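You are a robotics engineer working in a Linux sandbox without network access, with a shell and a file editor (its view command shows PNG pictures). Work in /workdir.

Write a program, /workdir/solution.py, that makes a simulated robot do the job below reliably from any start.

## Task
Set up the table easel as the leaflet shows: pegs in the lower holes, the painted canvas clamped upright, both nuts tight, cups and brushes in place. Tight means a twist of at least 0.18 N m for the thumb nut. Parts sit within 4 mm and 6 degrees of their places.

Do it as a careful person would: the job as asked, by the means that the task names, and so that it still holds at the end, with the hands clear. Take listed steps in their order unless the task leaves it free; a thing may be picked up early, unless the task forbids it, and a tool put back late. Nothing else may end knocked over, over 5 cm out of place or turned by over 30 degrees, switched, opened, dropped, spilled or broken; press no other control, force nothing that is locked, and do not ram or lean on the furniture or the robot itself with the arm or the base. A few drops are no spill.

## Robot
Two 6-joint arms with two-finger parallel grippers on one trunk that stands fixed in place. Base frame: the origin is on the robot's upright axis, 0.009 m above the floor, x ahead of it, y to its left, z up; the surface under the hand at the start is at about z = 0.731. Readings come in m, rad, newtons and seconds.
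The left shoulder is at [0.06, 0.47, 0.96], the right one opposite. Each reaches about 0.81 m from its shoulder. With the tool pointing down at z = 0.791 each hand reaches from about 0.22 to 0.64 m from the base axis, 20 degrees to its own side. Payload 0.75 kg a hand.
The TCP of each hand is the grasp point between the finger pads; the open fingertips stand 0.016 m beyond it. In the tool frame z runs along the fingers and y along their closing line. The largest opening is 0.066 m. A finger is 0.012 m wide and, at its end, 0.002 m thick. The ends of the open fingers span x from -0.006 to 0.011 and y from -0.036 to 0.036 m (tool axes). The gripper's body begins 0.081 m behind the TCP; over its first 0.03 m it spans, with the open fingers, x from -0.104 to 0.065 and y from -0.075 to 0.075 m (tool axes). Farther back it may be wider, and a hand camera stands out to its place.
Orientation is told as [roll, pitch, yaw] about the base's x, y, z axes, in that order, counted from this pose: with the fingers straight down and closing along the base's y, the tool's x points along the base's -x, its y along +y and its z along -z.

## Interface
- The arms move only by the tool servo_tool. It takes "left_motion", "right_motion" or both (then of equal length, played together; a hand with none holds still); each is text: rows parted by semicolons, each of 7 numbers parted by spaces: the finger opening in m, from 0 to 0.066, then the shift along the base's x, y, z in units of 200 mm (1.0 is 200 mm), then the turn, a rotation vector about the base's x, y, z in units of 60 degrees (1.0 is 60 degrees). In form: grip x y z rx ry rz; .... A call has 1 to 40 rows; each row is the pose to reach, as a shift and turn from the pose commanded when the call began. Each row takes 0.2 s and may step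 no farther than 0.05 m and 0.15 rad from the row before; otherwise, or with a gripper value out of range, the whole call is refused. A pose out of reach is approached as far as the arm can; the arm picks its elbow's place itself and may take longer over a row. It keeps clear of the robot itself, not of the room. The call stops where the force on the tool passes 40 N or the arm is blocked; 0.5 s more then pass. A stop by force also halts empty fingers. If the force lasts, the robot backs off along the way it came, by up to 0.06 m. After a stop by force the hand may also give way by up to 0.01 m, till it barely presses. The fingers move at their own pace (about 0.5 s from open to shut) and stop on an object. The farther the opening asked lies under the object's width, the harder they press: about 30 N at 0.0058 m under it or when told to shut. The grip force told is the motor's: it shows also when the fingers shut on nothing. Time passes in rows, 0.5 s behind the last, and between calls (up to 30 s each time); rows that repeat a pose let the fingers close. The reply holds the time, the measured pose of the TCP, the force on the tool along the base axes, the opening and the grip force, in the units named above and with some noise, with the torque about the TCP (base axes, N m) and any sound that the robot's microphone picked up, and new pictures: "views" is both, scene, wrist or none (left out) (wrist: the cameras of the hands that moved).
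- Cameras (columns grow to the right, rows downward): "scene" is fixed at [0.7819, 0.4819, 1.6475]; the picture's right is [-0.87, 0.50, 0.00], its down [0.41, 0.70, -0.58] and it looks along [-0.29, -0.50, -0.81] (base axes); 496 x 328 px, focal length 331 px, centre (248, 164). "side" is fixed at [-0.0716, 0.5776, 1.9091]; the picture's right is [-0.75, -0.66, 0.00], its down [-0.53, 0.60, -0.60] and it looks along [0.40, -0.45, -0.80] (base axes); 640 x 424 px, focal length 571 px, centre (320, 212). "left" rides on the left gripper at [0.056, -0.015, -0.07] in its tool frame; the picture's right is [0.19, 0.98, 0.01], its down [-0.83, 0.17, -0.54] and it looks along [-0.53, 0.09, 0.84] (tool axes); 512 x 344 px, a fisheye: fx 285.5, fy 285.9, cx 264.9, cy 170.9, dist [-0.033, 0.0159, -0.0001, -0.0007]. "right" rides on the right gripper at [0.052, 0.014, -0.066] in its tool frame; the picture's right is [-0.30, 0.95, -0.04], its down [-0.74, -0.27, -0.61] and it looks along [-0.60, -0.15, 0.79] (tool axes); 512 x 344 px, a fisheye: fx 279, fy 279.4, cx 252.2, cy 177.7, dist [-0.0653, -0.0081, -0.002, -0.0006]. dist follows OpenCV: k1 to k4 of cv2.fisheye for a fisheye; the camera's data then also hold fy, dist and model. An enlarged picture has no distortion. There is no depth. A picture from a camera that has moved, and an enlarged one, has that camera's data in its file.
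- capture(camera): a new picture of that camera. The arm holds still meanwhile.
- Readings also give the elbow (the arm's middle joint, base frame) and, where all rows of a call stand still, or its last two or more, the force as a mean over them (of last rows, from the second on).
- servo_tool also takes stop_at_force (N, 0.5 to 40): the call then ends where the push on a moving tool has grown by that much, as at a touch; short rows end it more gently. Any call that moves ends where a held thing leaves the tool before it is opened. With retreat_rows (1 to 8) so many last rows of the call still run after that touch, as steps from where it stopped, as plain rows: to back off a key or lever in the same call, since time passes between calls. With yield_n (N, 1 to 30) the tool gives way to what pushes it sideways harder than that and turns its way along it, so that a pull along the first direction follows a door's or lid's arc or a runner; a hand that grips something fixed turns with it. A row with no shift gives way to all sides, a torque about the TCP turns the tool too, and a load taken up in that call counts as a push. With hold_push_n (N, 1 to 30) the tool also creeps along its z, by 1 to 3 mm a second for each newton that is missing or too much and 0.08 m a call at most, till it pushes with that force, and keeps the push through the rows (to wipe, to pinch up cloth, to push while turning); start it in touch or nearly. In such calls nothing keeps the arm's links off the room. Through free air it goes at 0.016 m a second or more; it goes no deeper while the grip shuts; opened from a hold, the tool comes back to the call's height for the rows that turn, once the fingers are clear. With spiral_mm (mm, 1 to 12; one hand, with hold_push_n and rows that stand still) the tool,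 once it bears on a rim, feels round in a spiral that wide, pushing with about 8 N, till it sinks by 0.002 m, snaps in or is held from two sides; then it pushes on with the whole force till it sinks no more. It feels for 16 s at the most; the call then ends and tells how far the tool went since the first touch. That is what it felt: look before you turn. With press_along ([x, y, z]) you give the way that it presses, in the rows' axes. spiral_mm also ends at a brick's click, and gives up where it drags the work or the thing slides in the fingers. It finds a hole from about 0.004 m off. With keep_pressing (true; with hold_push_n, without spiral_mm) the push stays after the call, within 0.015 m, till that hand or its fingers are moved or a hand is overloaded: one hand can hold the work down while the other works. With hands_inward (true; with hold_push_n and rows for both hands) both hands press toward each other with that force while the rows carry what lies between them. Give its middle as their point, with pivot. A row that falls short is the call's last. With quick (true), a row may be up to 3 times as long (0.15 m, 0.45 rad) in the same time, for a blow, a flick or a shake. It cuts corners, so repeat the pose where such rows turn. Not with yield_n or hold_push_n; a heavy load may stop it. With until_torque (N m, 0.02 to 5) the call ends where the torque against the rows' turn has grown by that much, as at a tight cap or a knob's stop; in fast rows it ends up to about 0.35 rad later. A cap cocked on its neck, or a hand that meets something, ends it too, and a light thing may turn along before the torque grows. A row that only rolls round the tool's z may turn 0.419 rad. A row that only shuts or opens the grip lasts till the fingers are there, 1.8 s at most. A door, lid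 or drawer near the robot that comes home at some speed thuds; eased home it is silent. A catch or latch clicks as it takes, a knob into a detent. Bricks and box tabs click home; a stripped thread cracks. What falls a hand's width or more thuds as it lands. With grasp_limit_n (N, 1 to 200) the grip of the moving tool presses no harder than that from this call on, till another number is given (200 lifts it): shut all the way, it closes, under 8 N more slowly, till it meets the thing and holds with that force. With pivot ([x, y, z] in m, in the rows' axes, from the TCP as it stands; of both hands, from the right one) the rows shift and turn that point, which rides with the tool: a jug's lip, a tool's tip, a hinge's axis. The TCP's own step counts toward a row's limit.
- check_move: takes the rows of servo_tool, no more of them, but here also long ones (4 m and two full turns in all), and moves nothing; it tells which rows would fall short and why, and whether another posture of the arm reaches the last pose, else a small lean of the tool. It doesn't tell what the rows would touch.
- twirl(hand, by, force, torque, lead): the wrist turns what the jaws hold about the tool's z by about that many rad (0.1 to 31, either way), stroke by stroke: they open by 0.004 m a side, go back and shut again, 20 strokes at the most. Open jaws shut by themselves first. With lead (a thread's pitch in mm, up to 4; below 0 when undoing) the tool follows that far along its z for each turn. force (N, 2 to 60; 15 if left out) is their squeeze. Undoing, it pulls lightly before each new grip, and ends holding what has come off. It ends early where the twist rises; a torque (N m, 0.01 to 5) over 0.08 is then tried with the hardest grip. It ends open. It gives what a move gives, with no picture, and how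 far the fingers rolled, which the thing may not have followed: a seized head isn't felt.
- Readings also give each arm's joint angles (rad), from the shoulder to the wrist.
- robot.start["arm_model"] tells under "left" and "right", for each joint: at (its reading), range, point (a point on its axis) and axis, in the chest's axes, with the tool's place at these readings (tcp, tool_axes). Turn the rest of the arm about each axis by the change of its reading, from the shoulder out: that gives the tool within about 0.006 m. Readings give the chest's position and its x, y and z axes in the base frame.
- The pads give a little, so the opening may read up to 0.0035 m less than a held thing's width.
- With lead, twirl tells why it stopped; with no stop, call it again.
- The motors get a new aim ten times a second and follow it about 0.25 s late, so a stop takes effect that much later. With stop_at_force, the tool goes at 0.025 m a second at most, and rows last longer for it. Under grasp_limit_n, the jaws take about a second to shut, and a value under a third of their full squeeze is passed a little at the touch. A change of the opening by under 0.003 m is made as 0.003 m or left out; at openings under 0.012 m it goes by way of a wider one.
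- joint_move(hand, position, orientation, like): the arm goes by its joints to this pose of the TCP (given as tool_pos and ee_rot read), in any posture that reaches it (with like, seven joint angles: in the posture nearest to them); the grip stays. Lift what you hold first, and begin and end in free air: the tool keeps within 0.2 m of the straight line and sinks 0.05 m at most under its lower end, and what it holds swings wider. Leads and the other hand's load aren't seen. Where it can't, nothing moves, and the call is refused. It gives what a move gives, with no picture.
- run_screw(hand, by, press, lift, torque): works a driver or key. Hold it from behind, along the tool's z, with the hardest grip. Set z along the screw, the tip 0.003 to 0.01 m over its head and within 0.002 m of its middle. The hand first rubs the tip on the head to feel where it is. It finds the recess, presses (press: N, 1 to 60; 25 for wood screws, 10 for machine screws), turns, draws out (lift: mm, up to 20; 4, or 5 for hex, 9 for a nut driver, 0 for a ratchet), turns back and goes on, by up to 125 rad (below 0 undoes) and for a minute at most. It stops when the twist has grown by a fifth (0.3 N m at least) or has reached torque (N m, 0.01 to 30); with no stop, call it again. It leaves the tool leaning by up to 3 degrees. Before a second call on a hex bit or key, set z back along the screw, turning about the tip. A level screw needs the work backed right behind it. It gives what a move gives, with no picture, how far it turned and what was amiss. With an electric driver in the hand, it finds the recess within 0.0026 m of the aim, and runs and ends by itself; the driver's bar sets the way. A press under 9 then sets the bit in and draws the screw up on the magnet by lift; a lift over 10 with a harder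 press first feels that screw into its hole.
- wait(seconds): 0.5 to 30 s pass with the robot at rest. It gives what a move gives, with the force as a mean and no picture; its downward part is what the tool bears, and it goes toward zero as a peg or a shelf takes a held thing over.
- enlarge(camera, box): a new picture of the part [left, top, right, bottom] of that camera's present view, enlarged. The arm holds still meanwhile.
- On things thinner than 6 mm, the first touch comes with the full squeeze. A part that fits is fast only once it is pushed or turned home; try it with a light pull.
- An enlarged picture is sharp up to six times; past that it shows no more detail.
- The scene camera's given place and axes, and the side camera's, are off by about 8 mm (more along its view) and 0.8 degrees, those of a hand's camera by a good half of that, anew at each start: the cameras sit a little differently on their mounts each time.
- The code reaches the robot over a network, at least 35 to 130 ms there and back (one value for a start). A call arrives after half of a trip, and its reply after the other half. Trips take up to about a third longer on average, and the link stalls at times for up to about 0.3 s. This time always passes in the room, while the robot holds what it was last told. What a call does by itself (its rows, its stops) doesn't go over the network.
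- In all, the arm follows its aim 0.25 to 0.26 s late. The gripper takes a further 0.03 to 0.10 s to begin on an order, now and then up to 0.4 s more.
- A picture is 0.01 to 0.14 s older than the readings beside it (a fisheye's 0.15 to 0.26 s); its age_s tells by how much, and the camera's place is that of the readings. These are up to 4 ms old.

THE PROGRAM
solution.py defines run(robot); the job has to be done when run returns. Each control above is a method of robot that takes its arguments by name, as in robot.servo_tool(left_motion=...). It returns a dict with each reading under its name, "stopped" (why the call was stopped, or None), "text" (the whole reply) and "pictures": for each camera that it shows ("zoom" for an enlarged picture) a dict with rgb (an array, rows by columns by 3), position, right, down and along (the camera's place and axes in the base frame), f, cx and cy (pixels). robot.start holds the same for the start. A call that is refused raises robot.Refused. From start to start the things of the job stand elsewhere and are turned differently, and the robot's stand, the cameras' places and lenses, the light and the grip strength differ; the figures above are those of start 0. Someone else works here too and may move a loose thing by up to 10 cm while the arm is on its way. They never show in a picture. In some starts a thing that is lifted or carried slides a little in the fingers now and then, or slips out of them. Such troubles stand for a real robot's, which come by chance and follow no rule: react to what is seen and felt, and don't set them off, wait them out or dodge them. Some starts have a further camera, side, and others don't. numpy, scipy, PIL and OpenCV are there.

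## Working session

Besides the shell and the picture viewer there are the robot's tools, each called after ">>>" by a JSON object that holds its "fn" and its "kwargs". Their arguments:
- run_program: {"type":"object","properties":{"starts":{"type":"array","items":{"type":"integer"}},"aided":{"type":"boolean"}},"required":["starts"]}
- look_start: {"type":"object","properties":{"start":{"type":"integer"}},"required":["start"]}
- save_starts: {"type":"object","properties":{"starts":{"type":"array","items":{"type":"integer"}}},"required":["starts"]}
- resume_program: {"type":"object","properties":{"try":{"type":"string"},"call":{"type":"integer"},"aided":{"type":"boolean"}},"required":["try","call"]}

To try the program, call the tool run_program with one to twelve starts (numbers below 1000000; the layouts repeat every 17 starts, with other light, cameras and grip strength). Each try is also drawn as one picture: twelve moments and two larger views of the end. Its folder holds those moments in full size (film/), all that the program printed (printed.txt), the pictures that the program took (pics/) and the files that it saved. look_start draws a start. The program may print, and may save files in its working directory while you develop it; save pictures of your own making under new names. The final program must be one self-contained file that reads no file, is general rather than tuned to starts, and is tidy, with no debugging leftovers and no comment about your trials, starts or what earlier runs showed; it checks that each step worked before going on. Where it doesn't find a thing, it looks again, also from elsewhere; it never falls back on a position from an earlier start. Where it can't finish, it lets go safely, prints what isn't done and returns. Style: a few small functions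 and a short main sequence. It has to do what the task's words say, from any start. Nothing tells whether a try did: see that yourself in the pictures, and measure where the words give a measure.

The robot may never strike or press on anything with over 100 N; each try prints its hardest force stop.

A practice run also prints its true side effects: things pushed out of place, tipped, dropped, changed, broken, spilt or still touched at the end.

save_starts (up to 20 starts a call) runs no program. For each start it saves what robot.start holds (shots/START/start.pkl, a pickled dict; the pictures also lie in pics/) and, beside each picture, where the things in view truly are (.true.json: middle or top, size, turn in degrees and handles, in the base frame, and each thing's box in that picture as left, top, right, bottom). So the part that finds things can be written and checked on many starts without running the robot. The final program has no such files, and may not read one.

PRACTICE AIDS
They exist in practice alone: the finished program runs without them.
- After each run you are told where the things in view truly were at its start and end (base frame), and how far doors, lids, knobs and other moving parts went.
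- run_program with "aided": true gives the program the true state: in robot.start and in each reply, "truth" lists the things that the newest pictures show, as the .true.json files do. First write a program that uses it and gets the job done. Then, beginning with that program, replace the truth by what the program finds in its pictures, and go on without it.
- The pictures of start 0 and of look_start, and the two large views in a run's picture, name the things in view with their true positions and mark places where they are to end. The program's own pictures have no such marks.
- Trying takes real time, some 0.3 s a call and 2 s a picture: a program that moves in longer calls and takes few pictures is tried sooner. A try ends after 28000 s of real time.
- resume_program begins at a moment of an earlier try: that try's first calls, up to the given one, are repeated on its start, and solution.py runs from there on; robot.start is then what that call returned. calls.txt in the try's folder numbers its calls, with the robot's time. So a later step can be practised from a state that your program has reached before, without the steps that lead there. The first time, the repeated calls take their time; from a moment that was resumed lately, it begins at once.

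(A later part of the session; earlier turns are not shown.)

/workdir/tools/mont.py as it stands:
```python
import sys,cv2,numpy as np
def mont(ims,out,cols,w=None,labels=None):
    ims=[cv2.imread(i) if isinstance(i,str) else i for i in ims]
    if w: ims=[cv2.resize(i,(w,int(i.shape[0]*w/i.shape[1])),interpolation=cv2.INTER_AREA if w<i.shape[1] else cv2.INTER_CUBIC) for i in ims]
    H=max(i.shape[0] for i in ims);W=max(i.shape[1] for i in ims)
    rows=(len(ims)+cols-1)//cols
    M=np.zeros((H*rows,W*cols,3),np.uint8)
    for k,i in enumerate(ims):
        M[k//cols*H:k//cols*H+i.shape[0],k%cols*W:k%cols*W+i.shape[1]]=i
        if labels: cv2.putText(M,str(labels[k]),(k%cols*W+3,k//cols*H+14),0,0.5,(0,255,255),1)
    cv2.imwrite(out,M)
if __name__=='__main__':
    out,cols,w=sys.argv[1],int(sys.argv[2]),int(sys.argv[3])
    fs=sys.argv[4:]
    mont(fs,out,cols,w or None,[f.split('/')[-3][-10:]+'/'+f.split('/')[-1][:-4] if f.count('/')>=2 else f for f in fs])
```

View /workdir/tmp/m.png

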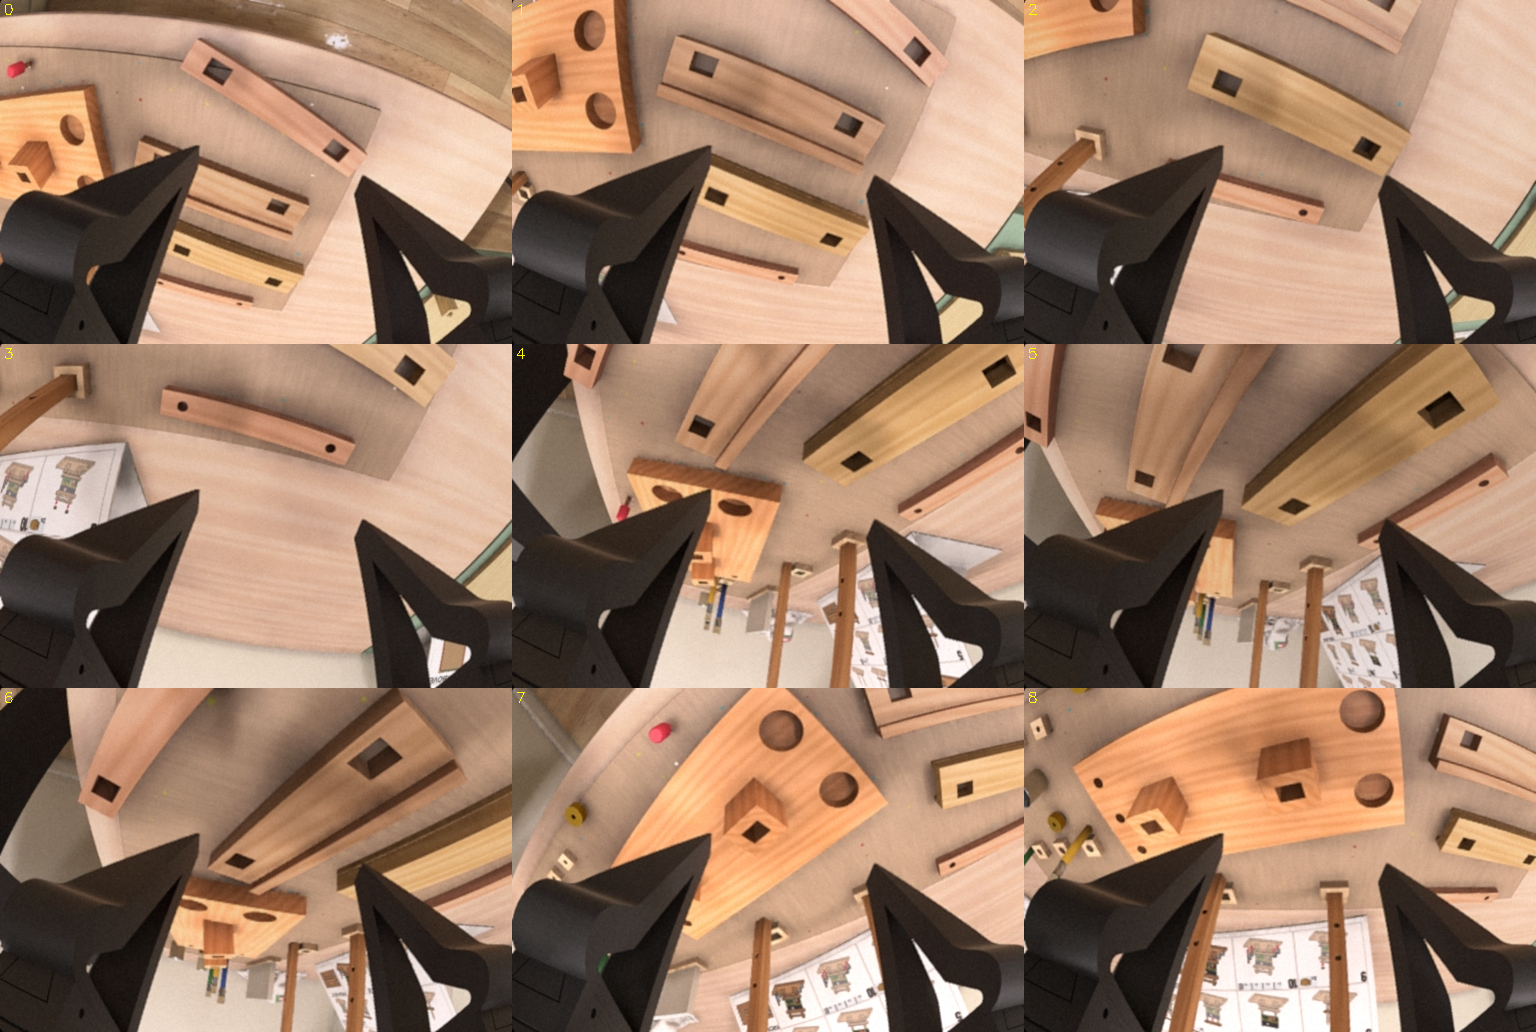

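View /workdir/tmp/m2.png

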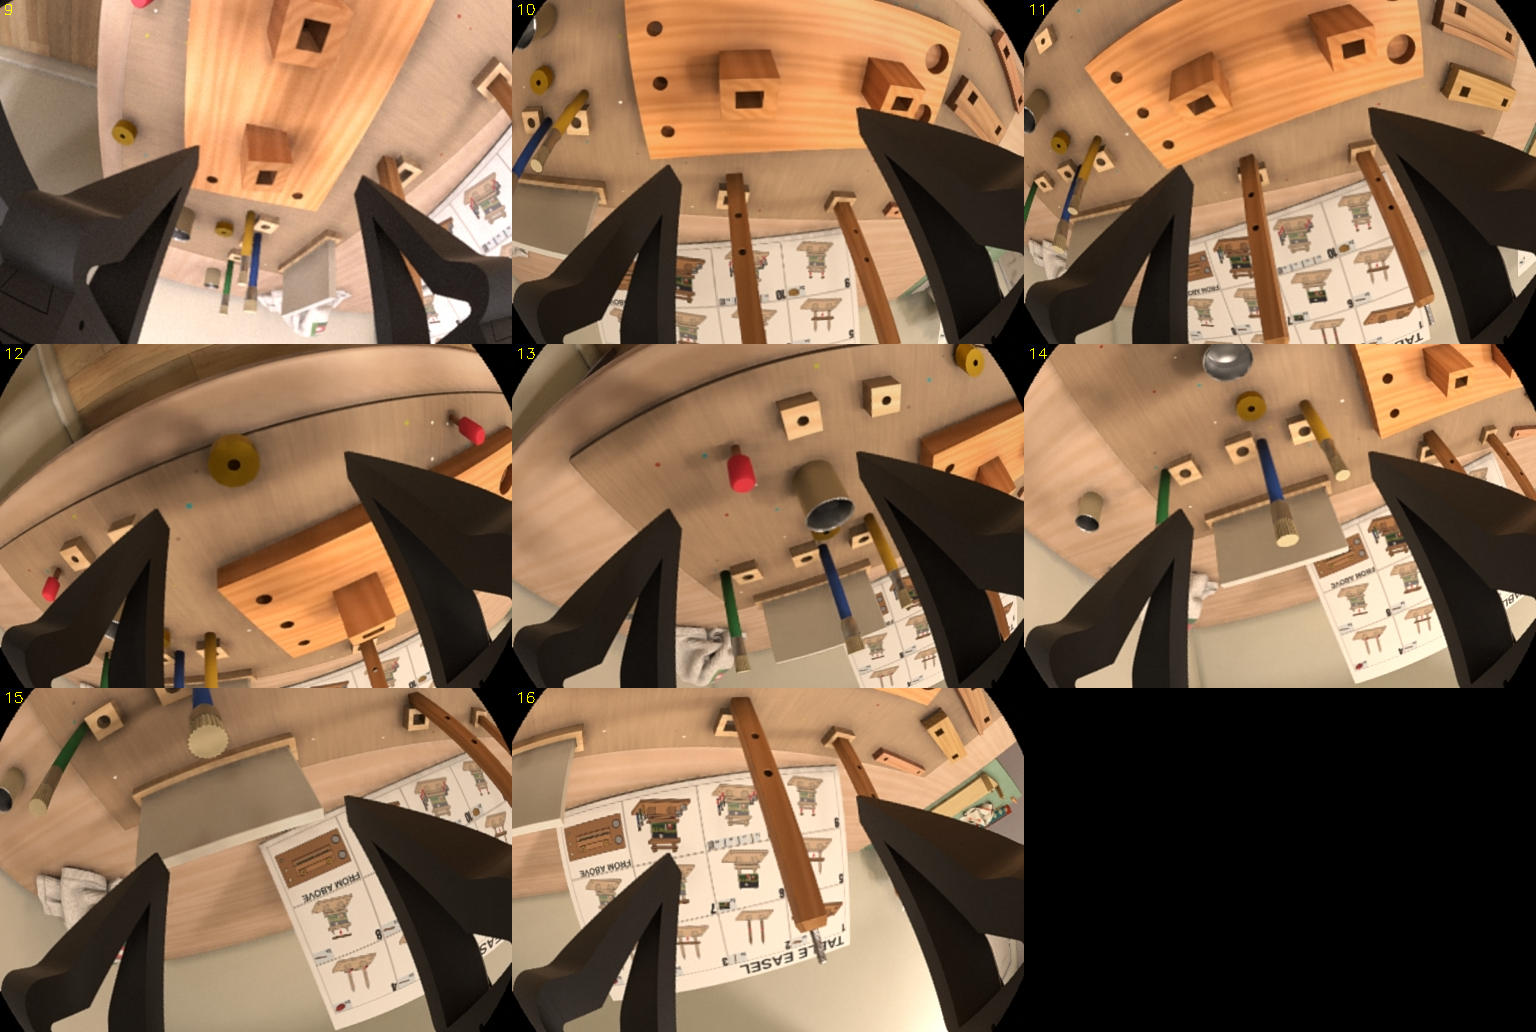

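```bash
cd /workdir; python3 - <<'EOF'
import pickle,sys;sys.path.append('tools')
from mont import mont
d=pickle.load(open('runs/008_start0/looks.pkl','rb'))
k=[2,6,9,10,12,13]
mont([d[i][2][1]['rgb'][...,::-1] for i in k],'tmp/m.png',3,None,k)
for i in k: print({a:b for a,b in d[i][2][1].items() if a in('f','cx','cy')})
EOF
```

```text
{'f': 598.9, 'cx': 269.8, 'cy': 443.1}
{'f': 598.9, 'cx': 269.8, 'cy': 443.1}
{'f': 598.9, 'cx': 269.8, 'cy': 443.1}
{'f': 546.3, 'cx': 232.5, 'cy': 462.4}
{'f': 546.3, 'cx': 232.5, 'cy': 462.4}
{'f': 546.3, 'cx': 232.5, 'cy': 462.4}
```

View /workdir/tmp/m.png

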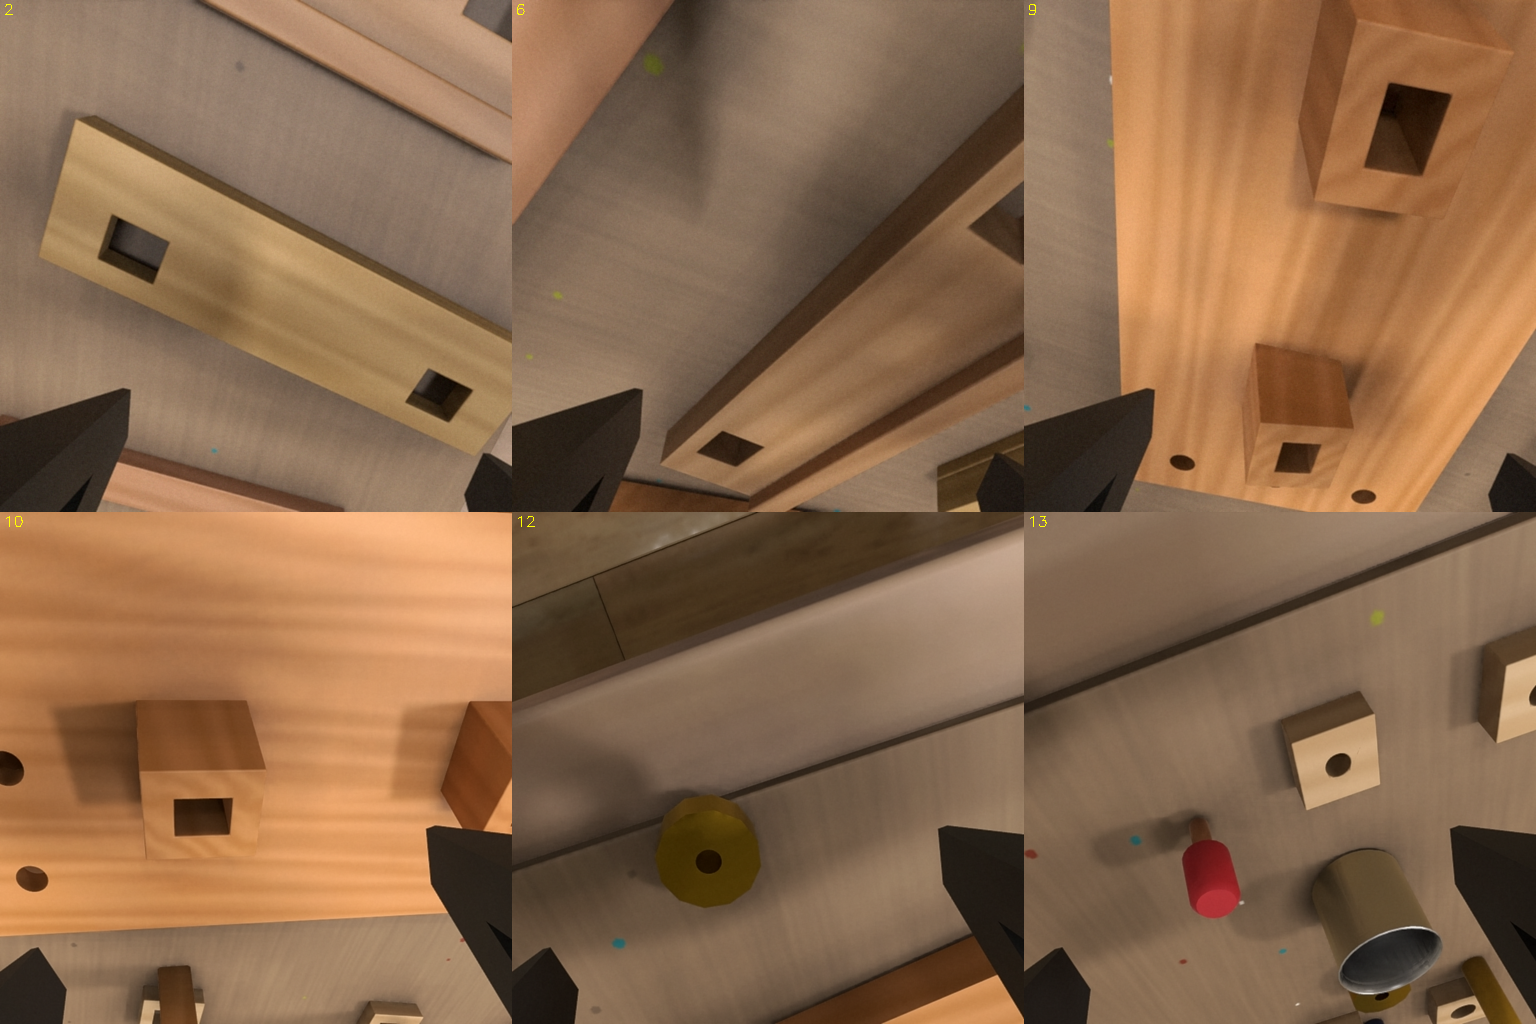

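```bash
cd /workdir; mkdir -p src; cat > tools/geo0.py <<'EOF'
import numpy as np, cv2, pickle, sys
from scipy.spatial.transform import Rotation as Rot
from scipy.optimize import least_squares
np.set_printoptions(precision=4,suppress=True,linewidth=170)
def camT(p):
    T=np.eye(4);R=np.array([p['right'],p['down'],p['along']]).T
    u,_,v=np.linalg.svd(R);T[:3,:3]=u@v;T[:3,3]=p['position'];return T
def proj(p,T,X):
    d=(np.asarray(X,float)-T[:3,3])@T[:3,:3]
    x,y,z=d[...,0],d[...,1],d[...,2]
    if p.get('model')=='fisheye':
        r=np.hypot(x,y)+1e-12;t=np.arctan2(r,z);k=p['dist']
        td=t*(1+k[0]*t**2+k[1]*t**4+k[2]*t**6+k[3]*t**8)
        return np.stack([p['cx']+p['f']*td*x/r,p['cy']+p['fy']*td*y/r],-1)
    return np.stack([p['cx']+p['f']*x/z,p['cy']+p['f']*y/z],-1)
def pnp(p,T0,X,uv):
    def mk(v):
        T=T0.copy();T[:3,:3]=Rot.from_rotvec(v[:3]).as_matrix()@T0[:3,:3];T[:3,3]+=v[3:];return T
    r=least_squares(lambda v:np.r_[(proj(p,mk(v),X)-uv).ravel(),v*1e-1],np.zeros(6))
    return mk(r.x),r
def pose(x,y,z,yaw):
    T=np.eye(4);T[:3,:3]=Rot.from_euler('z',yaw).as_matrix();T[:3,3]=x,y,z;return T
def ortho(p,T,xr,yr,z,res):
    X,Y=np.meshgrid(np.arange(*xr,res),np.arange(yr[1],yr[0],-res))
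    uv=proj(p,T,np.stack([X,Y,X*0+z],-1)).astype(np.float32)
    return cv2.remap(p['rgb'][...,::-1].copy(),uv[...,0]-.5,uv[...,1]-.5,cv2.INTER_CUBIC)
EOF
python3 - <<'EOF'
import sys;sys.path.append('tools')
from geo0 import *
from mont import mont
d=pickle.load(open('runs/008_start0/looks.pkl','rb'))
B=pose(.469,-.031,.737,np.radians(-83))
ims=[]
for i in (8,11):
    p=d[i][2][0];T=np.linalg.inv(B)@camT(p)
    im=ortho(p,T,(-.18,.18),(-.11,.11),.022,.0005)
    cv2.rectangle(im,(64,70),(656,370),(0,255,0),1)
    ims.append(im)
mont(ims,'tmp/m.png',2)
EOF
```

```text
(no output)
```

View /workdir/tmp/m.png

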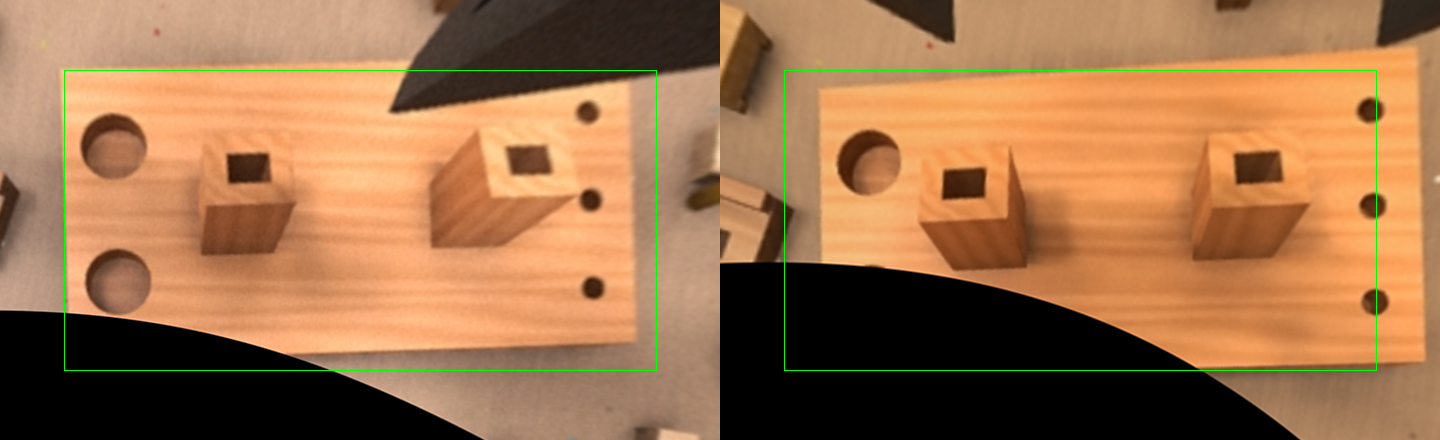

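```bash
cd /workdir; cat > src/a_geometry.py <<'EOF'
import time

import cv2
import numpy as np
from scipy.spatial.transform import Rotation

MM = 0.001
DEG = np.pi / 180
X, Y, Z = np.eye(3)


# ---------------------------------------------------------------- poses

def turn(vector):
    """Rotation matrix of a rotation vector."""
    return cv2.Rodrigues(np.asarray(vector, float))[0]


def turn_of(matrix):
    """Rotation vector of a rotation matrix."""
    return Rotation.from_matrix(matrix[:3, :3]).as_rotvec()


def pose(place=(0, 0, 0), axes=None):
    result = np.eye(4)
    result[:3, 3] = place
    if axes is not None:
        result[:3, :3] = axes
    return result


def flat_pose(x, y, z, yaw=0.0):
    return pose((x, y, z), turn(Z * yaw))


def inverse(p):
    return pose(-p[:3, :3].T @ p[:3, 3], p[:3, :3].T)


def carry(p, points):
    """Points given in the frame p, told in the frame that p is given in."""
    return np.asarray(points, float) @ p[:3, :3].T + p[:3, 3]


def shifted(p, shift):
    return pose(p[:3, 3] + shift, p[:3, :3])


def nudged(p, twist, about=None):
    """p turned by twist[3:] about a point (its origin if none), then shifted by twist[:3]."""
    about = p[:3, 3] if about is None else about
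    r = turn(twist[3:])
    return pose(r @ (p[:3, 3] - about) + about + twist[:3], r @ p[:3, :3])


def twist_to(start, end):
    return np.r_[end[:3, 3] - start[:3, 3], turn_of(end[:3, :3] @ start[:3, :3].T)]


def yaw_of(p):
    return np.arctan2(p[1, 0], p[0, 0])


def norm(v):
    return np.linalg.norm(v, axis=-1)


def unit(v):
    v = np.asarray(v, float)
    return v / (norm(v)[..., None] + 1e-12)


def wrapped(angle, period=2 * np.pi):
    return (angle + period / 2) % period - period / 2


# ---------------------------------------------------------------- shapes

class Shape:
    """A part as a camera sees it (points on its edges) and as boxes that fill it. Built in mm."""

    def __init__(self):
        self.rows = np.zeros((0, 16))   # point, tangent, two face normals, radius, dark side
        self.boxes = []

    def edge(self, a, b, face, other=None, dark=(0, 0, 0), radius=0.0, gap=3.0):
        a, b = np.array(a, float), np.array(b, float)
        count = max(1, int(round(norm(b - a) / gap)))
        points = a + (b - a) * ((np.arange(count) + 0.5) / count)[:, None]
        rest = np.r_[unit(b - a), face, face if other is None else other, radius * MM, dark]
        self.rows = np.vstack([self.rows, np.c_[points * MM, np.tile(rest, (count, 1))]])
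        return self

    def solid(self, low, high):
        self.boxes.append(np.array([low, high], float) * MM)
        return self

    def prism(self, section, x0, x1, gap=4.0):
        """Edges of a bar along x whose section runs counter-clockwise in (y, z)."""
        corners = np.c_[np.zeros(len(section)), section]
        ahead = np.roll(corners, -1, 0)
        faces = np.cross(unit(ahead - corners), X)
        for a, b, face, before in zip(corners, ahead, faces, np.roll(faces, 1, 0)):
            self.edge(a + X * x0, a + X * x1, face, before, gap=gap * 1.5)
            self.edge(a + X * x0, b + X * x0, face, -X, gap=gap / 2)
            self.edge(a + X * x1, b + X * x1, face, X, gap=gap / 2)
        return self

    def block(self, low, high, gap=4.0):
        (x0, y0, z0), (x1, y1, z1) = low, high
        return self.prism([(y0, z0), (y1, z0), (y1, z1), (y0, z1)], x0, x1, gap).solid(low, high)

    def slot(self, x, y, z, length, width, face=Z):
        """Rim of a rectangular hole in a level face."""
        corners = np.array([(-1, -1, 0), (1, -1, 0), (1, 1, 0), (-1, 1, 0)]) * (length / 2, width / 2, 0)
        for a, b in zip(corners, np.roll(corners, -1, 0)):
            self.edge(a + (x, y, z), b + (x, y, z), face, dark=-unit(a + b), gap=1.5)
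        return self

    def ring(self, centre, radius, face=Z, wall=False, dark=False, count=20):
        """A circle in a face: the rim of a hole, or with wall that of a cylinder's end."""
        u = unit(np.cross(face, (0.3, 0.5, 0.8)))
        v = np.cross(face, u)
        for angle in np.arange(count) * 2 * np.pi / count:
            out = u * np.cos(angle) + v * np.sin(angle)
            point, tangent = np.array(centre) + out * radius, np.cross(face, out) * 0.1
            self.edge(point - tangent, point + tangent, face, out if wall else face, -out * dark)
        return self

    def rod(self, z0, z1, radius, x=0.0, y=0.0, gap=2.0):
        """Both flanks of a cylinder along z."""
        for side in (radius, -radius):
            self.edge((x, y, z0), (x, y, z1), Z, radius=side, gap=gap)
        half = radius * 0.7
        return self.solid((x - half, y - half, z0), (x + half, y + half, z1))

    def outline(self, eye):
        """Edge points that face an eye (in the part's frame): point, tangent, dark side."""
        point, tangent, face, other, radius, dark = np.split(self.rows, [3, 6, 9, 12, 13], 1)
        sight = unit(eye - point)
        point = point + radius * unit(np.cross(tangent, sight))
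        facing = np.maximum((face * sight).sum(1), (other * sight).sum(1)) > 0.08
        keep = (facing | (radius[:, 0] != 0)) & (norm(np.cross(tangent, sight)) > 0.2)
        return point[keep], tangent[keep], dark[keep]

    def hides(self, eye, points, grow=-0.3 * MM):
        """Which points (in the part's frame) lie behind the part, seen from the eye."""
        hidden = np.zeros(len(points), bool)
        sight = points - eye
        sight = np.where(np.abs(sight) < 1e-9, 1e-9, sight)
        for low, high in self.boxes:
            a, b = (low - grow - eye) / sight, (high + grow - eye) / sight
            enter, leave = np.minimum(a, b).max(1), np.maximum(a, b).min(1)
            hidden |= (enter < leave) & (enter < 1) & (leave > 0)
        return hidden


# ---------------------------------------------------------------- pictures

class View:
    """A picture, its lens and the pose of its camera."""

    def __init__(self, picture):
        self.rgb = np.ascontiguousarray(picture["rgb"])
        u, _, v = np.linalg.svd(np.array([picture["right"], picture["down"], picture["along"]]).T)
        self.pose = pose(picture["position"], u @ v)
        self.focus = np.array([picture["f"], picture.get("fy", picture["f"])])
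        self.centre = np.array([picture["cx"], picture["cy"]]) - 0.5
        self.dist = np.array(picture["dist"]) if picture.get("model") == "fisheye" else None
        self.size = np.array(self.rgb.shape[1::-1])
        self.tone = np.log(self.rgb.astype(np.float32) + 12)
        self.free = np.ones(self.rgb.shape[:2], np.uint8)
        self.blurs = {}

    def bend(self, angle):
        return angle * (1 + np.polyval(np.r_[self.dist[::-1], 0], angle ** 2))

    def pixels(self, points):
        local = (np.asarray(points) - self.pose[:3, 3]) @ self.pose[:3, :3]
        if self.dist is None:
            flat = local[..., :2] / np.maximum(local[..., 2:], 1e-6)
        else:
            off = norm(local[..., :2]) + 1e-12
            angle = np.arctan2(off, local[..., 2])
            flat = local[..., :2] * (np.where(angle < 1.2, self.bend(angle), 9) / off)[..., None]
        return flat * self.focus + self.centre

    def rays(self, pixels):
        flat = (np.asarray(pixels, float) - self.centre) / self.focus
        off = norm(flat) + 1e-12
        if self.dist is None:
            angle = np.arctan(off)
        else:
            table = np.linspace(0, 1.3, 600)
            angle = np.interp(off, self.bend(table), table)
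        local = np.concatenate([flat * (np.sin(angle) / off)[..., None], np.cos(angle)[..., None]], -1)
        return local @ self.pose[:3, :3].T

    def blurred(self, sigma):
        sigma = round(max(sigma, 0.7), 1)
        if sigma not in self.blurs:
            self.blurs[sigma] = cv2.GaussianBlur(self.tone, (0, 0), sigma)
        return self.blurs[sigma]

    def shows(self, pixels):
        return sample(self.free, pixels, cv2.INTER_NEAREST, cv2.BORDER_CONSTANT) > 0


def sample(image, pixels, how=cv2.INTER_LINEAR, border=cv2.BORDER_REPLICATE):
    """The image's values at an array of (column, row) places."""
    flat = np.clip(pixels, -1e4, 1e4).reshape(-1, 2).astype(np.float32)
    count = len(flat)
    grid = np.resize(flat, (count // 1024 + 1, 1024, 2)) if count else np.zeros((1, 1, 2), np.float32)
    values = cv2.remap(image, grid, None, how, borderMode=border)
    return values.reshape((-1,) + image.shape[2:])[:count].reshape(pixels.shape[:-1] + image.shape[2:])
EOF
cat > tools/calib_geo.py <<'EOF'
# offline: joint fit of shape parameters and per-picture poses
import sys,pickle;sys.path[:0]=['/workdir/src','/workdir/tools']
from a_geometry import *
np.set_printoptions(precision=4,suppress=True,linewidth=170)
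def darkmask(v,th=45):
    m=(cv2.GaussianBlur(v.rgb,(0,0),1.5).max(2)<th).astype(np.uint8)
    n,lab,st,_=cv2.connectedComponentsWithStats(m)
    H,W=m.shape;out=np.zeros_like(m)
    for i in range(1,n):
        x,y,w,h,a=st[i]
        if a>300 and (x==0 or y==0 or x+w==W or y+h==H): out[lab==i]=1
    v.free=1-cv2.dilate(out,np.ones((13,13),np.uint8));v.free[:3]=0;v.free[-3:]=0;v.free[:,:3]=0;v.free[:,-3:]=0
def pts_all(sh,eye):
    point,tangent,face,other,radius,dark=np.split(sh.rows,[3,6,9,12,13],1)
    sight=unit(eye-point);point=point+radius*unit(np.cross(tangent,sight))
    facing=np.maximum((face*sight).sum(1),(other*sight).sum(1))>0.08
    keep=(facing|(radius[:,0]!=0))&(norm(np.cross(tangent,sight))>0.2)
    return point,tangent,dark,keep
def match(v,sh,T,rng):
    eye=carry(inverse(T),v.pose[:3,3]);p,t,d,keep=pts_all(sh,eye)
    keep&=~sh.hides(eye,p)
    uv=v.pixels(carry(T,p));keep&=v.shows(uv)
    idx=np.where(keep)[0];p,t,d,uv=p[idx],t[idx],d[idx],uv[idx]
    tg=unit(v.pixels(carry(T,p+t*1e-4))-uv);n=np.c_[-tg[:,1],tg[:,0]]
    pol=np.sign(((v.pixels(carry(T,p+d*1e-4))-uv)*n).sum(1))*(norm(d)>0)
    K=12;step=rng/K;off=np.arange(-K-1,K+2)*step
    img=v.blurred(step*0.8)
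    prof=sum(sample(img,uv[:,None]+off[None,:,None]*n[:,None]+a*max(1.5,step)*tg[:,None]) for a in(-1,0,1))/3
    g=(prof[:,2:]-prof[:,:-2])/2/step*max(1,step)
    s=norm(g)*np.where(pol[:,None]*g.sum(2)>0,0.1,1)
    o=off[1:-1];sw=s*np.exp(-0.5*(o/(rng*0.6))**2)
    pk=np.zeros_like(s,bool);pk[:,1:-1]=(s[:,1:-1]>=s[:,:-2])&(s[:,1:-1]>=s[:,2:])
    k=np.clip((sw*pk).argmax(1),1,2*K-1);r=np.arange(len(k));a,b,c=s[r,k-1],s[r,k],s[r,k+1]
    dd=o[k]+step*np.clip(0.5*(a-c)/(a-2*b+c-1e-9),-1,1)
    w=np.minimum(b/0.08,1)**2*pk[r,k]
    return idx,uv+dd[:,None]*n,n,w
def resid(v,sh,T,m):
    eye=carry(inverse(T),v.pose[:3,3]);p=pts_all(sh,eye)[0][m[0]]
    return ((v.pixels(carry(T,p))-m[1])*m[2]).sum(1)
def draw(v,items,scale=1):
    im=cv2.resize(v.rgb[...,::-1],None,fx=scale,fy=scale,interpolation=cv2.INTER_CUBIC).copy()
    for sh,T in items:
        eye=carry(inverse(T),v.pose[:3,3]);p,t,d=sh.outline(eye);p=p[~sh.hides(eye,p)]
        for u in v.pixels(carry(T,p)):
            if abs(u).max()<3000: cv2.circle(im,tuple(((u+.5)*scale*4-2).round().astype(int).tolist()),3,(0,255,0),-1,cv2.LINE_AA,2)
    return im
def coarse(v,sh,T,span=.025,step=.002,yaws=(-3,-1.5,0,1.5,3),zs=(-.008,0,.008)):
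    eye=carry(inverse(T),v.pose[:3,3]);p,t,d=sh.outline(eye);k=~sh.hides(eye,p);p,t,d=p[k],t[k],d[k]
    sub=max(1,len(p)//250);p,t=p[::sub],t[::sub]
    sg=v.focus[0]*step/norm(eye)*0.6
    img=v.blurred(sg);gx=cv2.Sobel(img,-1,1,0)/8*sg*v.free[...,None];gy=cv2.Sobel(img,-1,0,1)/8*sg*v.free[...,None]
    g=np.arange(-span,span+1e-9,step);S=np.stack(np.meshgrid(g,g,[0]),-1).reshape(-1,3);best=(-1,)
    for yw in yaws:
      for z in zs:
        Q=nudged(T,np.array([0,0,z,0,0,yw*DEG]));P=carry(Q,p);uv=v.pixels(P);tg=unit(v.pixels(carry(Q,p+t*1e-4))-uv)
        U=v.pixels(P[None]+S[:,None]);a=sample(gx,U,border=cv2.BORDER_CONSTANT);b=sample(gy,U,border=cv2.BORDER_CONSTANT)
        s=np.minimum(norm(-a*tg[None,:,1:]+b*tg[None,:,:1]),.15)-np.minimum(norm(a*tg[None,:,:1]+b*tg[None,:,1:]),.15)
        s=s.mean(1);k=s.argmax()
        if s[k]>best[0]: best=(s[k],shifted(Q,S[k]))
    return best[1]
def bundle(make,par,free,views,Ts,sched,groups=None,sig=(.02,.06)):
    groups=groups or list(range(len(views)));G=max(groups)+1;Ts=list(Ts);T0=list(Ts)
    for rng,geo in sched:
        sh=make(par);fr=free if geo else []
        ms=[match(v,sh,Ts[g],rng*v.focus[0]/280 if rng>2.6 else rng*1.3) for v,g in zip(views,groups)]
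        for it in range(3):
            sh=make(par);shs=[make({**par,k:par[k]+1e-3}) for k in fr];N=6*G+len(fr);H=np.zeros((N,N));b=np.zeros(N);rs=[]
            for v,g,m in zip(views,groups,ms):
                r=resid(v,sh,Ts[g],m);J=np.zeros((len(r),N))
                for k in range(6): J[:,6*g+k]=(resid(v,sh,nudged(Ts[g],np.eye(6)[k]*1e-6),m)-r)/1e-6
                for k,s2 in enumerate(shs): J[:,6*G+k]=(resid(v,s2,Ts[g],m)-r)/1e-3 if len(s2.rows)==len(sh.rows) else 0
                c=max(.3,rng*.25);w=m[3]/(1+(r/c)**2)/c**2;H+=J.T@(J*w[:,None]);b+=J.T@(w*r);rs.append(np.median(abs(r[m[3]>.3])) if (m[3]>.3).any() else -1)
            for g in range(G):
                W=1/np.repeat(sig,3)**2 if len(sig)==2 else 1/np.array(sig)**2;i=np.arange(6)+6*g;H[i,i]+=W;b[i]+=W*twist_to(T0[g],Ts[g])
            i=np.arange(6*G,N);H[i,i]+=1
            d=-np.linalg.solve(H,b)
            Ts=[nudged(T,d[6*g:6*g+6]) for g,T in enumerate(Ts)];par={**par,**{k:par[k]+d[6*G+j] for j,k in enumerate(fr)}}
    print('median resid',np.round(rs,2));print({k:round(float(v),2) for k,v in par.items()})
    return par,Ts
EOF
cat > tmp/g1.py <<'EOF'
import sys;sys.path[:0]=['/workdir/src','/workdir/tools']
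from calib_geo import *
from mont import mont
d=pickle.load(open('runs/008_start0/looks.pkl','rb'))
def make(p):
    s=Shape().block((-148,-p['w'],0),(148,p['w'],p['h']),gap=5)
    for x in(p['s1'],p['s2']):
        s.block((x-p['a'],p['sy']-p['b'],p['h']),(x+p['a'],p['sy']+p['b'],p['H']),gap=3).slot(x,p['sy'],p['H'],p['l'],p['d'])
    for y in(p['c1'],p['c2']): s.ring((p['cx'],y,p['h']),p['cr'],dark=True,count=40)
    for k in '123': s.ring((p['bx'],p['b'+k],p['h']),p['r'+k],dark=True)
    return s
par=dict(w=75,h=22,s1=-60,s2=60,a=20,b=18,sy=0,H=62,l=19,d=15,c1=-35,c2=35,cx=-123,cr=17,bx=125,b1=-46,b2=0,b3=46,r1=6,r2=6,r3=6)
ks=[7,8,9,10,11];vs=[View(d[i][2][0]) for i in ks]
for v in vs: darkmask(v)
B=flat_pose(.469,-.031,.737,-83*DEG)
Ts=[coarse(v,make(par),B) for v in vs]
par,Ts=bundle(make,par,[k for k in par if k!='w'],vs,Ts,[(8,0),(8,0),(6,0),(6,1),(5,1),(4,1),(3,1),(3,1),(2,1),(2,1)])
for T in Ts: print(twist_to(B,T)/np.repeat([MM,DEG],3))
mont([draw(v,[(make(par),T)],1.5) for v,T in zip(vs,Ts)],'tmp/m.png',2)
pickle.dump((par,Ts),open('tmp/base.pkl','wb'))
EOF
time python3 tmp/g1.py
```

```text
Traceback (most recent call last):
  File "/workdir/tmp/g1.py", line 17, in <module>
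    par,Ts=bundle(make,par,[k for k in par if k!='w'],vs,Ts,[(8,0),(8,0),(6,0),(6,1),(5,1),(4,1),(3,1),(3,1),(2,1),(2,1)])
           ~~~~~~^^^^^^^^^^^^^^^^^^^^^^^^^^^^^^^^^^^^^^^^^^^^^^^^^^^^^^^^^^^^^^^^^^^^^^^^^^^^^^^^^^^^^^^^^^^^^^^^^^^^^^^^^
  File "/workdir/tools/calib_geo.py", line 69, in bundle
    r=resid(v,sh,Ts[g],m);J=np.zeros((len(r),N))
  File "/workdir/tools/calib_geo.py", line 38, in resid
    eye=carry(inverse(T),v.pose[:3,3]);p=pts_all(sh,eye)[0][m[0]]
                                         ~~~~~~~~~~~~~~~~~~^^^^^^
IndexError: index 1124 is out of bounds for axis 0 with size 1124

real	0m5.102s
user	0m5.124s
sys	0m0.286s
```

View /workdir/tmp/m.png

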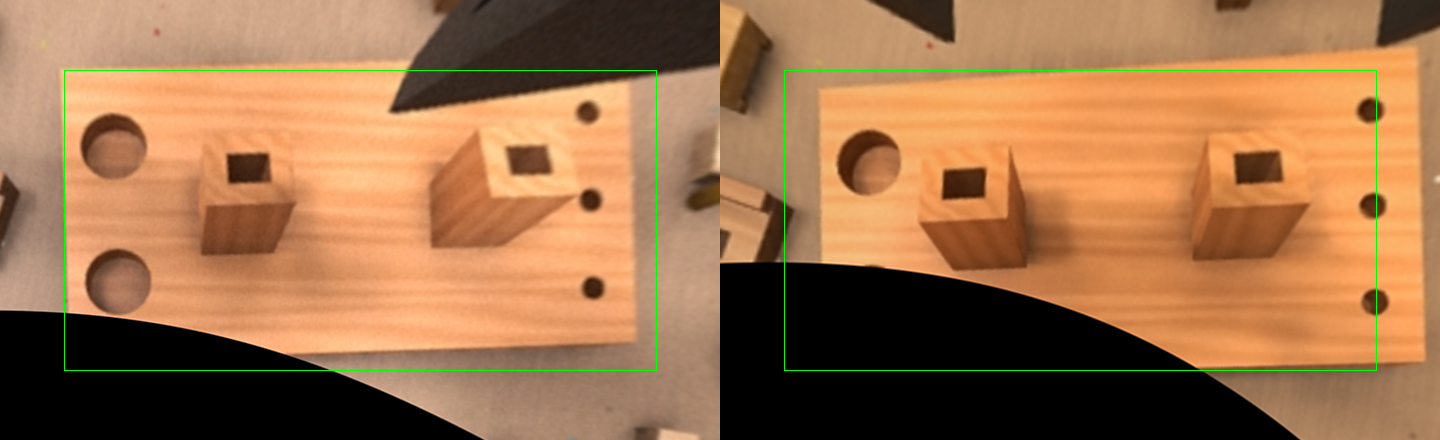

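```bash
cd /workdir; cat >> tools/calib_geo.py <<'EOF'
_edge=Shape.edge
def frozen(make):
    counts=[]
    def mk(par):
        st={'i':0}
        def edge(self,a,b,face,other=None,dark=(0,0,0),radius=0.0,gap=3.0):
            L=norm(np.array(b,float)-np.array(a,float))
            if st['i']>=len(counts): counts.append(max(1,int(round(L/gap))))
            c=counts[st['i']];st['i']+=1
            return _edge(self,a,b,face,other,dark,radius,L/c)
        Shape.edge=edge
        try: return make(par)
        finally: Shape.edge=_edge
    return mk
EOF
sed -i 's/^par=dict/make=frozen(make)\npar=dict/' tmp/g1.py; time python3 tmp/g1.py
```

```text
median resid [0.24 0.27 0.36 0.26 0.22]
{'w': 75.0, 'h': 16.49, 's1': -59.8, 's2': 60.21, 'a': 18.89, 'b': 16.69, 'sy': 0.15, 'H': 54.37, 'l': 17.61, 'd': 12.08, 'c1': -35.23, 'c2': 34.6, 'cx': -121.67, 'cr': 16.69, 'bx': 125.98, 'b1': -46.11, 'b2': -0.2, 'b3': 45.72, 'r1': 5.61, 'r2': 5.5, 'r3': 5.25}
[ 8.925   0.4533 -2.749   0.4841  0.2987  1.8294]
[ 9.7999  2.8912 -1.8831  0.6753  0.2412  1.9725]
[ 3.2226 -4.4139 -1.5024  0.5741  0.2954  1.7899]
[ -3.6161 -13.7992   3.66    -4.0634   1.0047   1.6829]
[  1.6686 -14.3162   7.5904  -3.8868   0.2185   1.0641]
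real	0m10.651s
user	0m13.541s
sys	0m0.290s
```

View /workdir/tmp/m.png

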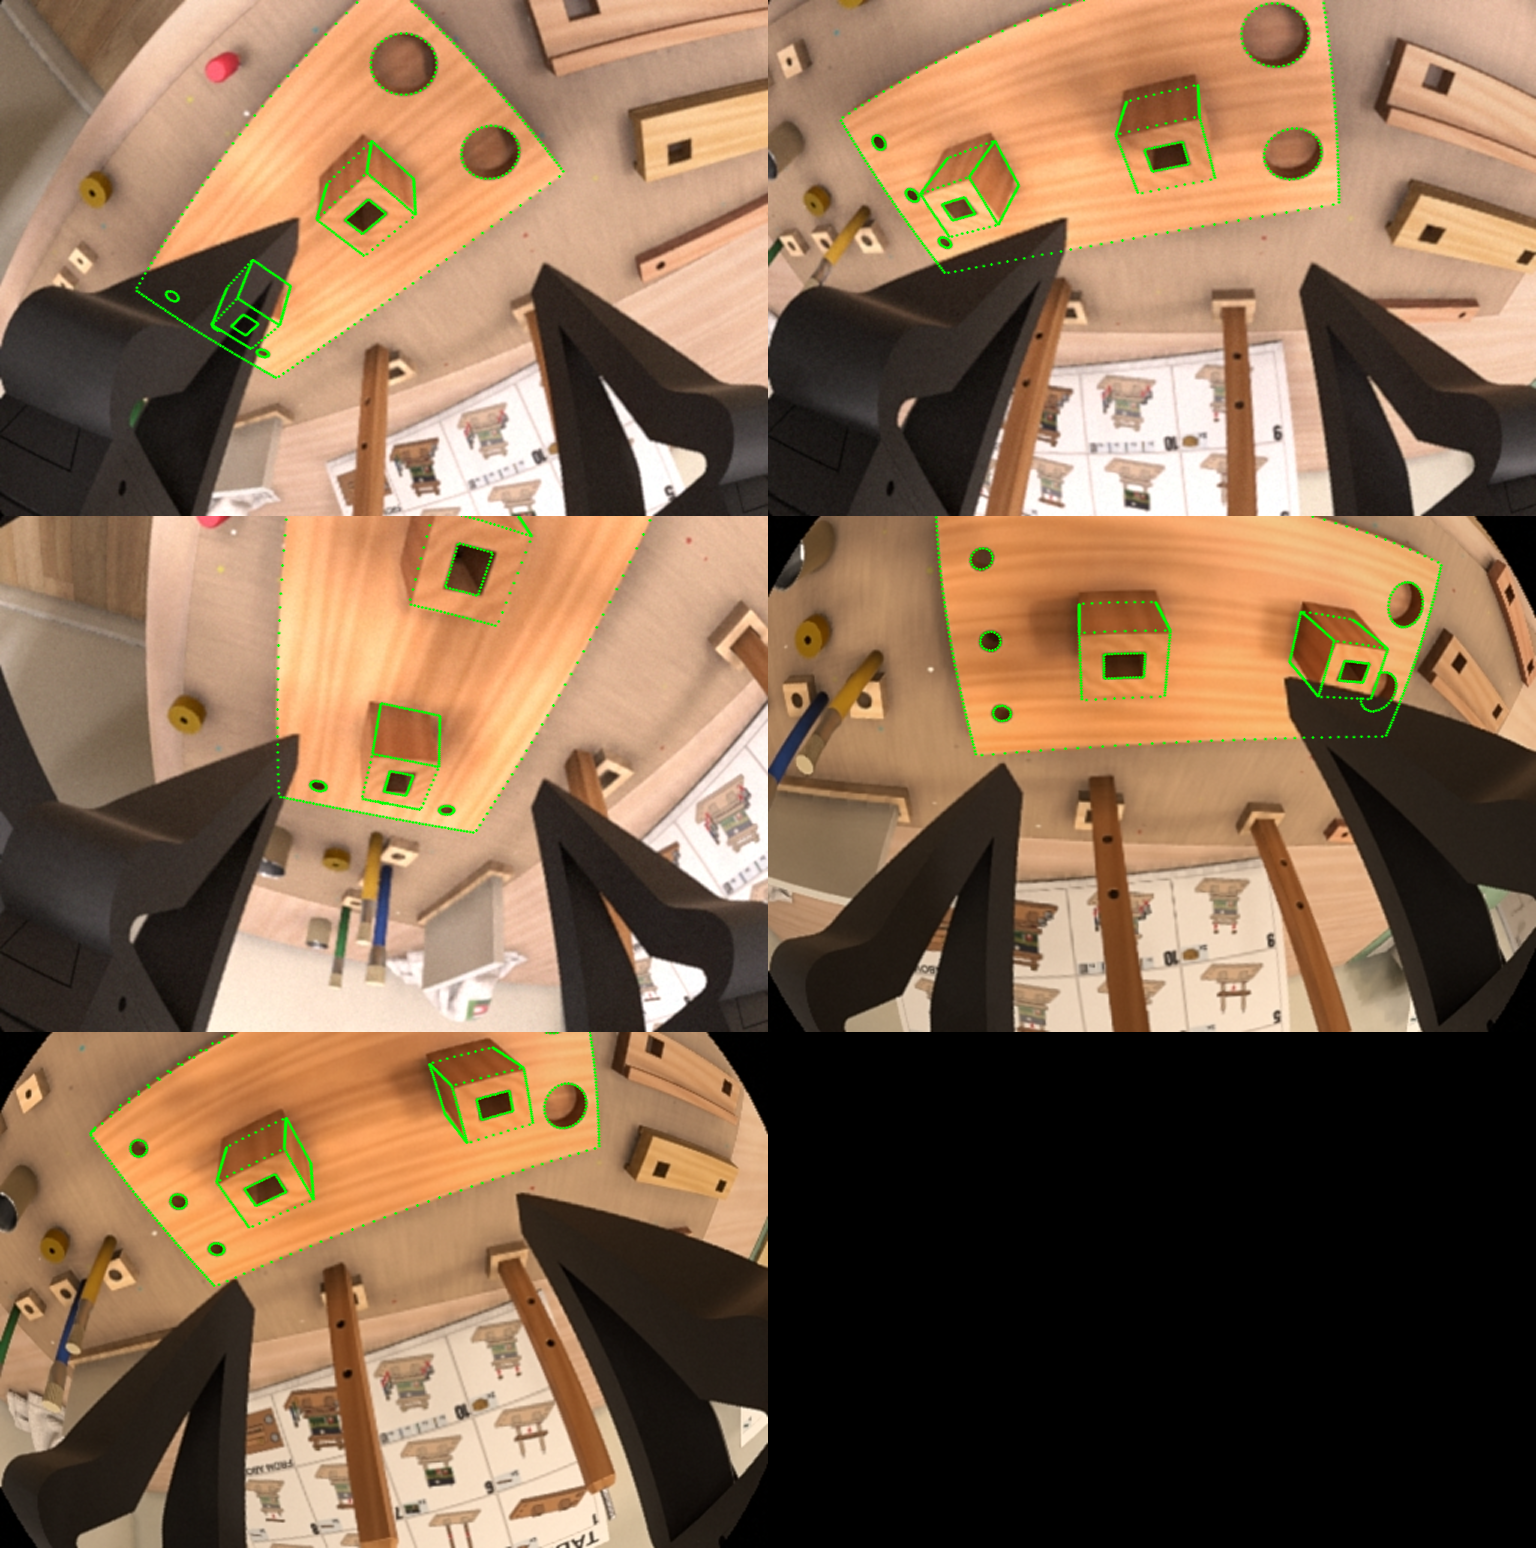

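```bash
cd /workdir; cat > tools/arm0.py <<'EOF'
DOWN=np.diag([-1.,1,-1])
class Arm0:
    def __init__(s,robot,n):
        s.r=robot;s.n=n;s.s=-1 if n=='left' else 1;s.S=np.array([.06,-.47*s.s,.96]);s.last=robot.start;s.cmd=s.read();s.grip=.066;s.log=[]
    def read(s): return pose(s.last[s.n+'_tool_pos'],Rotation.from_euler('xyz',s.last[s.n+'_ee_rot']).as_matrix()@DOWN)
    def q(s): return np.delete(s.last[s.n+'_joint angles'],2)
    def fk(s,q):
        R=turn(Z*s.s*q[0])@turn(Y*q[1]);p=s.S+R@(.0596,0,.3);R=R@turn(Y*q[2]);p=p+R@(0,0,.3)
        R=R@turn(Z*s.s*q[3])@turn(Y*q[4])@turn(Z*s.s*q[5]);return pose(p+R@(0,0,.1997),R)
    def ik(s,T,sg=1):
        w=T[:3,3]-.1997*T[:3,2]-s.S;d=norm(w);L=np.hypot(.0596,.3);a0=np.arctan2(.0596,.3)
        if d>.6: return None
        q1=np.arctan2(w[1],w[0]);e=np.arccos((d*d-L*L-.09)/(2*L*.3));q2=np.arctan2(np.hypot(w[0],w[1]),w[2])-np.arctan2(.3*np.sin(e),L+.3*np.cos(e))-a0;q3=e+a0
        M=(turn(Z*q1)@turn(Y*(q2+q3))).T@T[:3,:3]
        q5=sg*np.arccos(M[2,2]);q4=np.arctan2(sg*M[1,2],sg*M[0,2]);q6=np.arctan2(sg*M[2,1],-sg*M[2,0])
        return np.array([s.s*q1,q2,q3,s.s*q4,q5,s.s*q6])
    def rows(s,Ts,grip=None,**kw):
        if grip is not None: s.grip=grip
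        t=';'.join(' '.join('%.6f'%v for v in np.r_[s.grip,twist_to(s.cmd,T)/np.repeat([.2,np.pi/3],3)]) for T in Ts)
        s.last=s.r.servo_tool(**{s.n+'_motion':t},**kw);s.cmd=Ts[-1]
        if s.last['stopped'] or 'reach' in s.last['text']: print('STOP',s.last['stopped'],[l for l in s.last['text'].split('\n') if ':' not in l or 'reach' in l]);s.cmd=s.read()
        return s.last
    def go(s,T,step=.04,hold=0,**kw):
        d=twist_to(s.cmd,T);n=int(max(1,np.ceil(norm(d[:3])/step),np.ceil(norm(d[3:])/.13)))
        return s.rows([nudged(s.cmd,d*k/n) for k in range(1,n+1)]+[T]*hold,**kw)
def tool(p,heading=0,tilt=0,roll=0):
    return pose(p,turn(Z*heading)@turn(-Y*tilt)@DOWN@turn(Z*roll))
def slim(r): return {k:v for k,v in r.items() if k!='pictures'}
EOF
cat src/a_geometry.py tools/arm0.py > solution.py; cat >> solution.py <<'EOF'
import pickle
np.set_printoptions(precision=1,suppress=True,linewidth=170)
def run(robot):
    t0=time.time()
    A=Arm0(robot,'left');log=[]
    def rec(tag):
        e=twist_to(A.cmd,A.read());qc=A.ik(A.cmd)
        print(tag,'err',e*1000,'dq',(A.q()-qc)*1000,'F',A.last['left_wrist_force'],A.last['left_ft_torque'])
        log.append((tag,A.cmd,slim(A.last)))
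    T=tool([.42,.1,.92],-.6,.3)
    A.go(T);rec('arrive')
    for k in range(3): A.last=robot.wait(seconds=.5 if k<2 else 5);rec('wait')
    for ax,nm in ((X,'x'),(Y,'y'),(Z,'z')):
        for v in (2,4,6,8,12,16,14,12,10,8,6,4,0): A.go(shifted(T,ax*v*MM));rec(nm+str(v))
    for ax,nm in ((Z,'rz'),(X,'rx')):
        for v in (10,20,40,60,80,70,60,40,20,0): A.go(nudged(T,np.r_[0,0,0,ax*v*MM]));rec(nm+str(v))
    for amp in (.01,.02,.03):
      for sg in (1,-1):
        A.go(shifted(T,sg*np.array([.03,.03,.03])));A.go(T);rec('pre')
        q=A.ik(T);A.rows([A.fk(q+amp*(1-k/8)*(-1)**k) for k in range(9)]);rec('dither%g'%amp)
    print(time.time()-t0,A.last['time_s'])
    pickle.dump(log,open('log.pkl','wb'))
EOF
```

```text
(no output)
```

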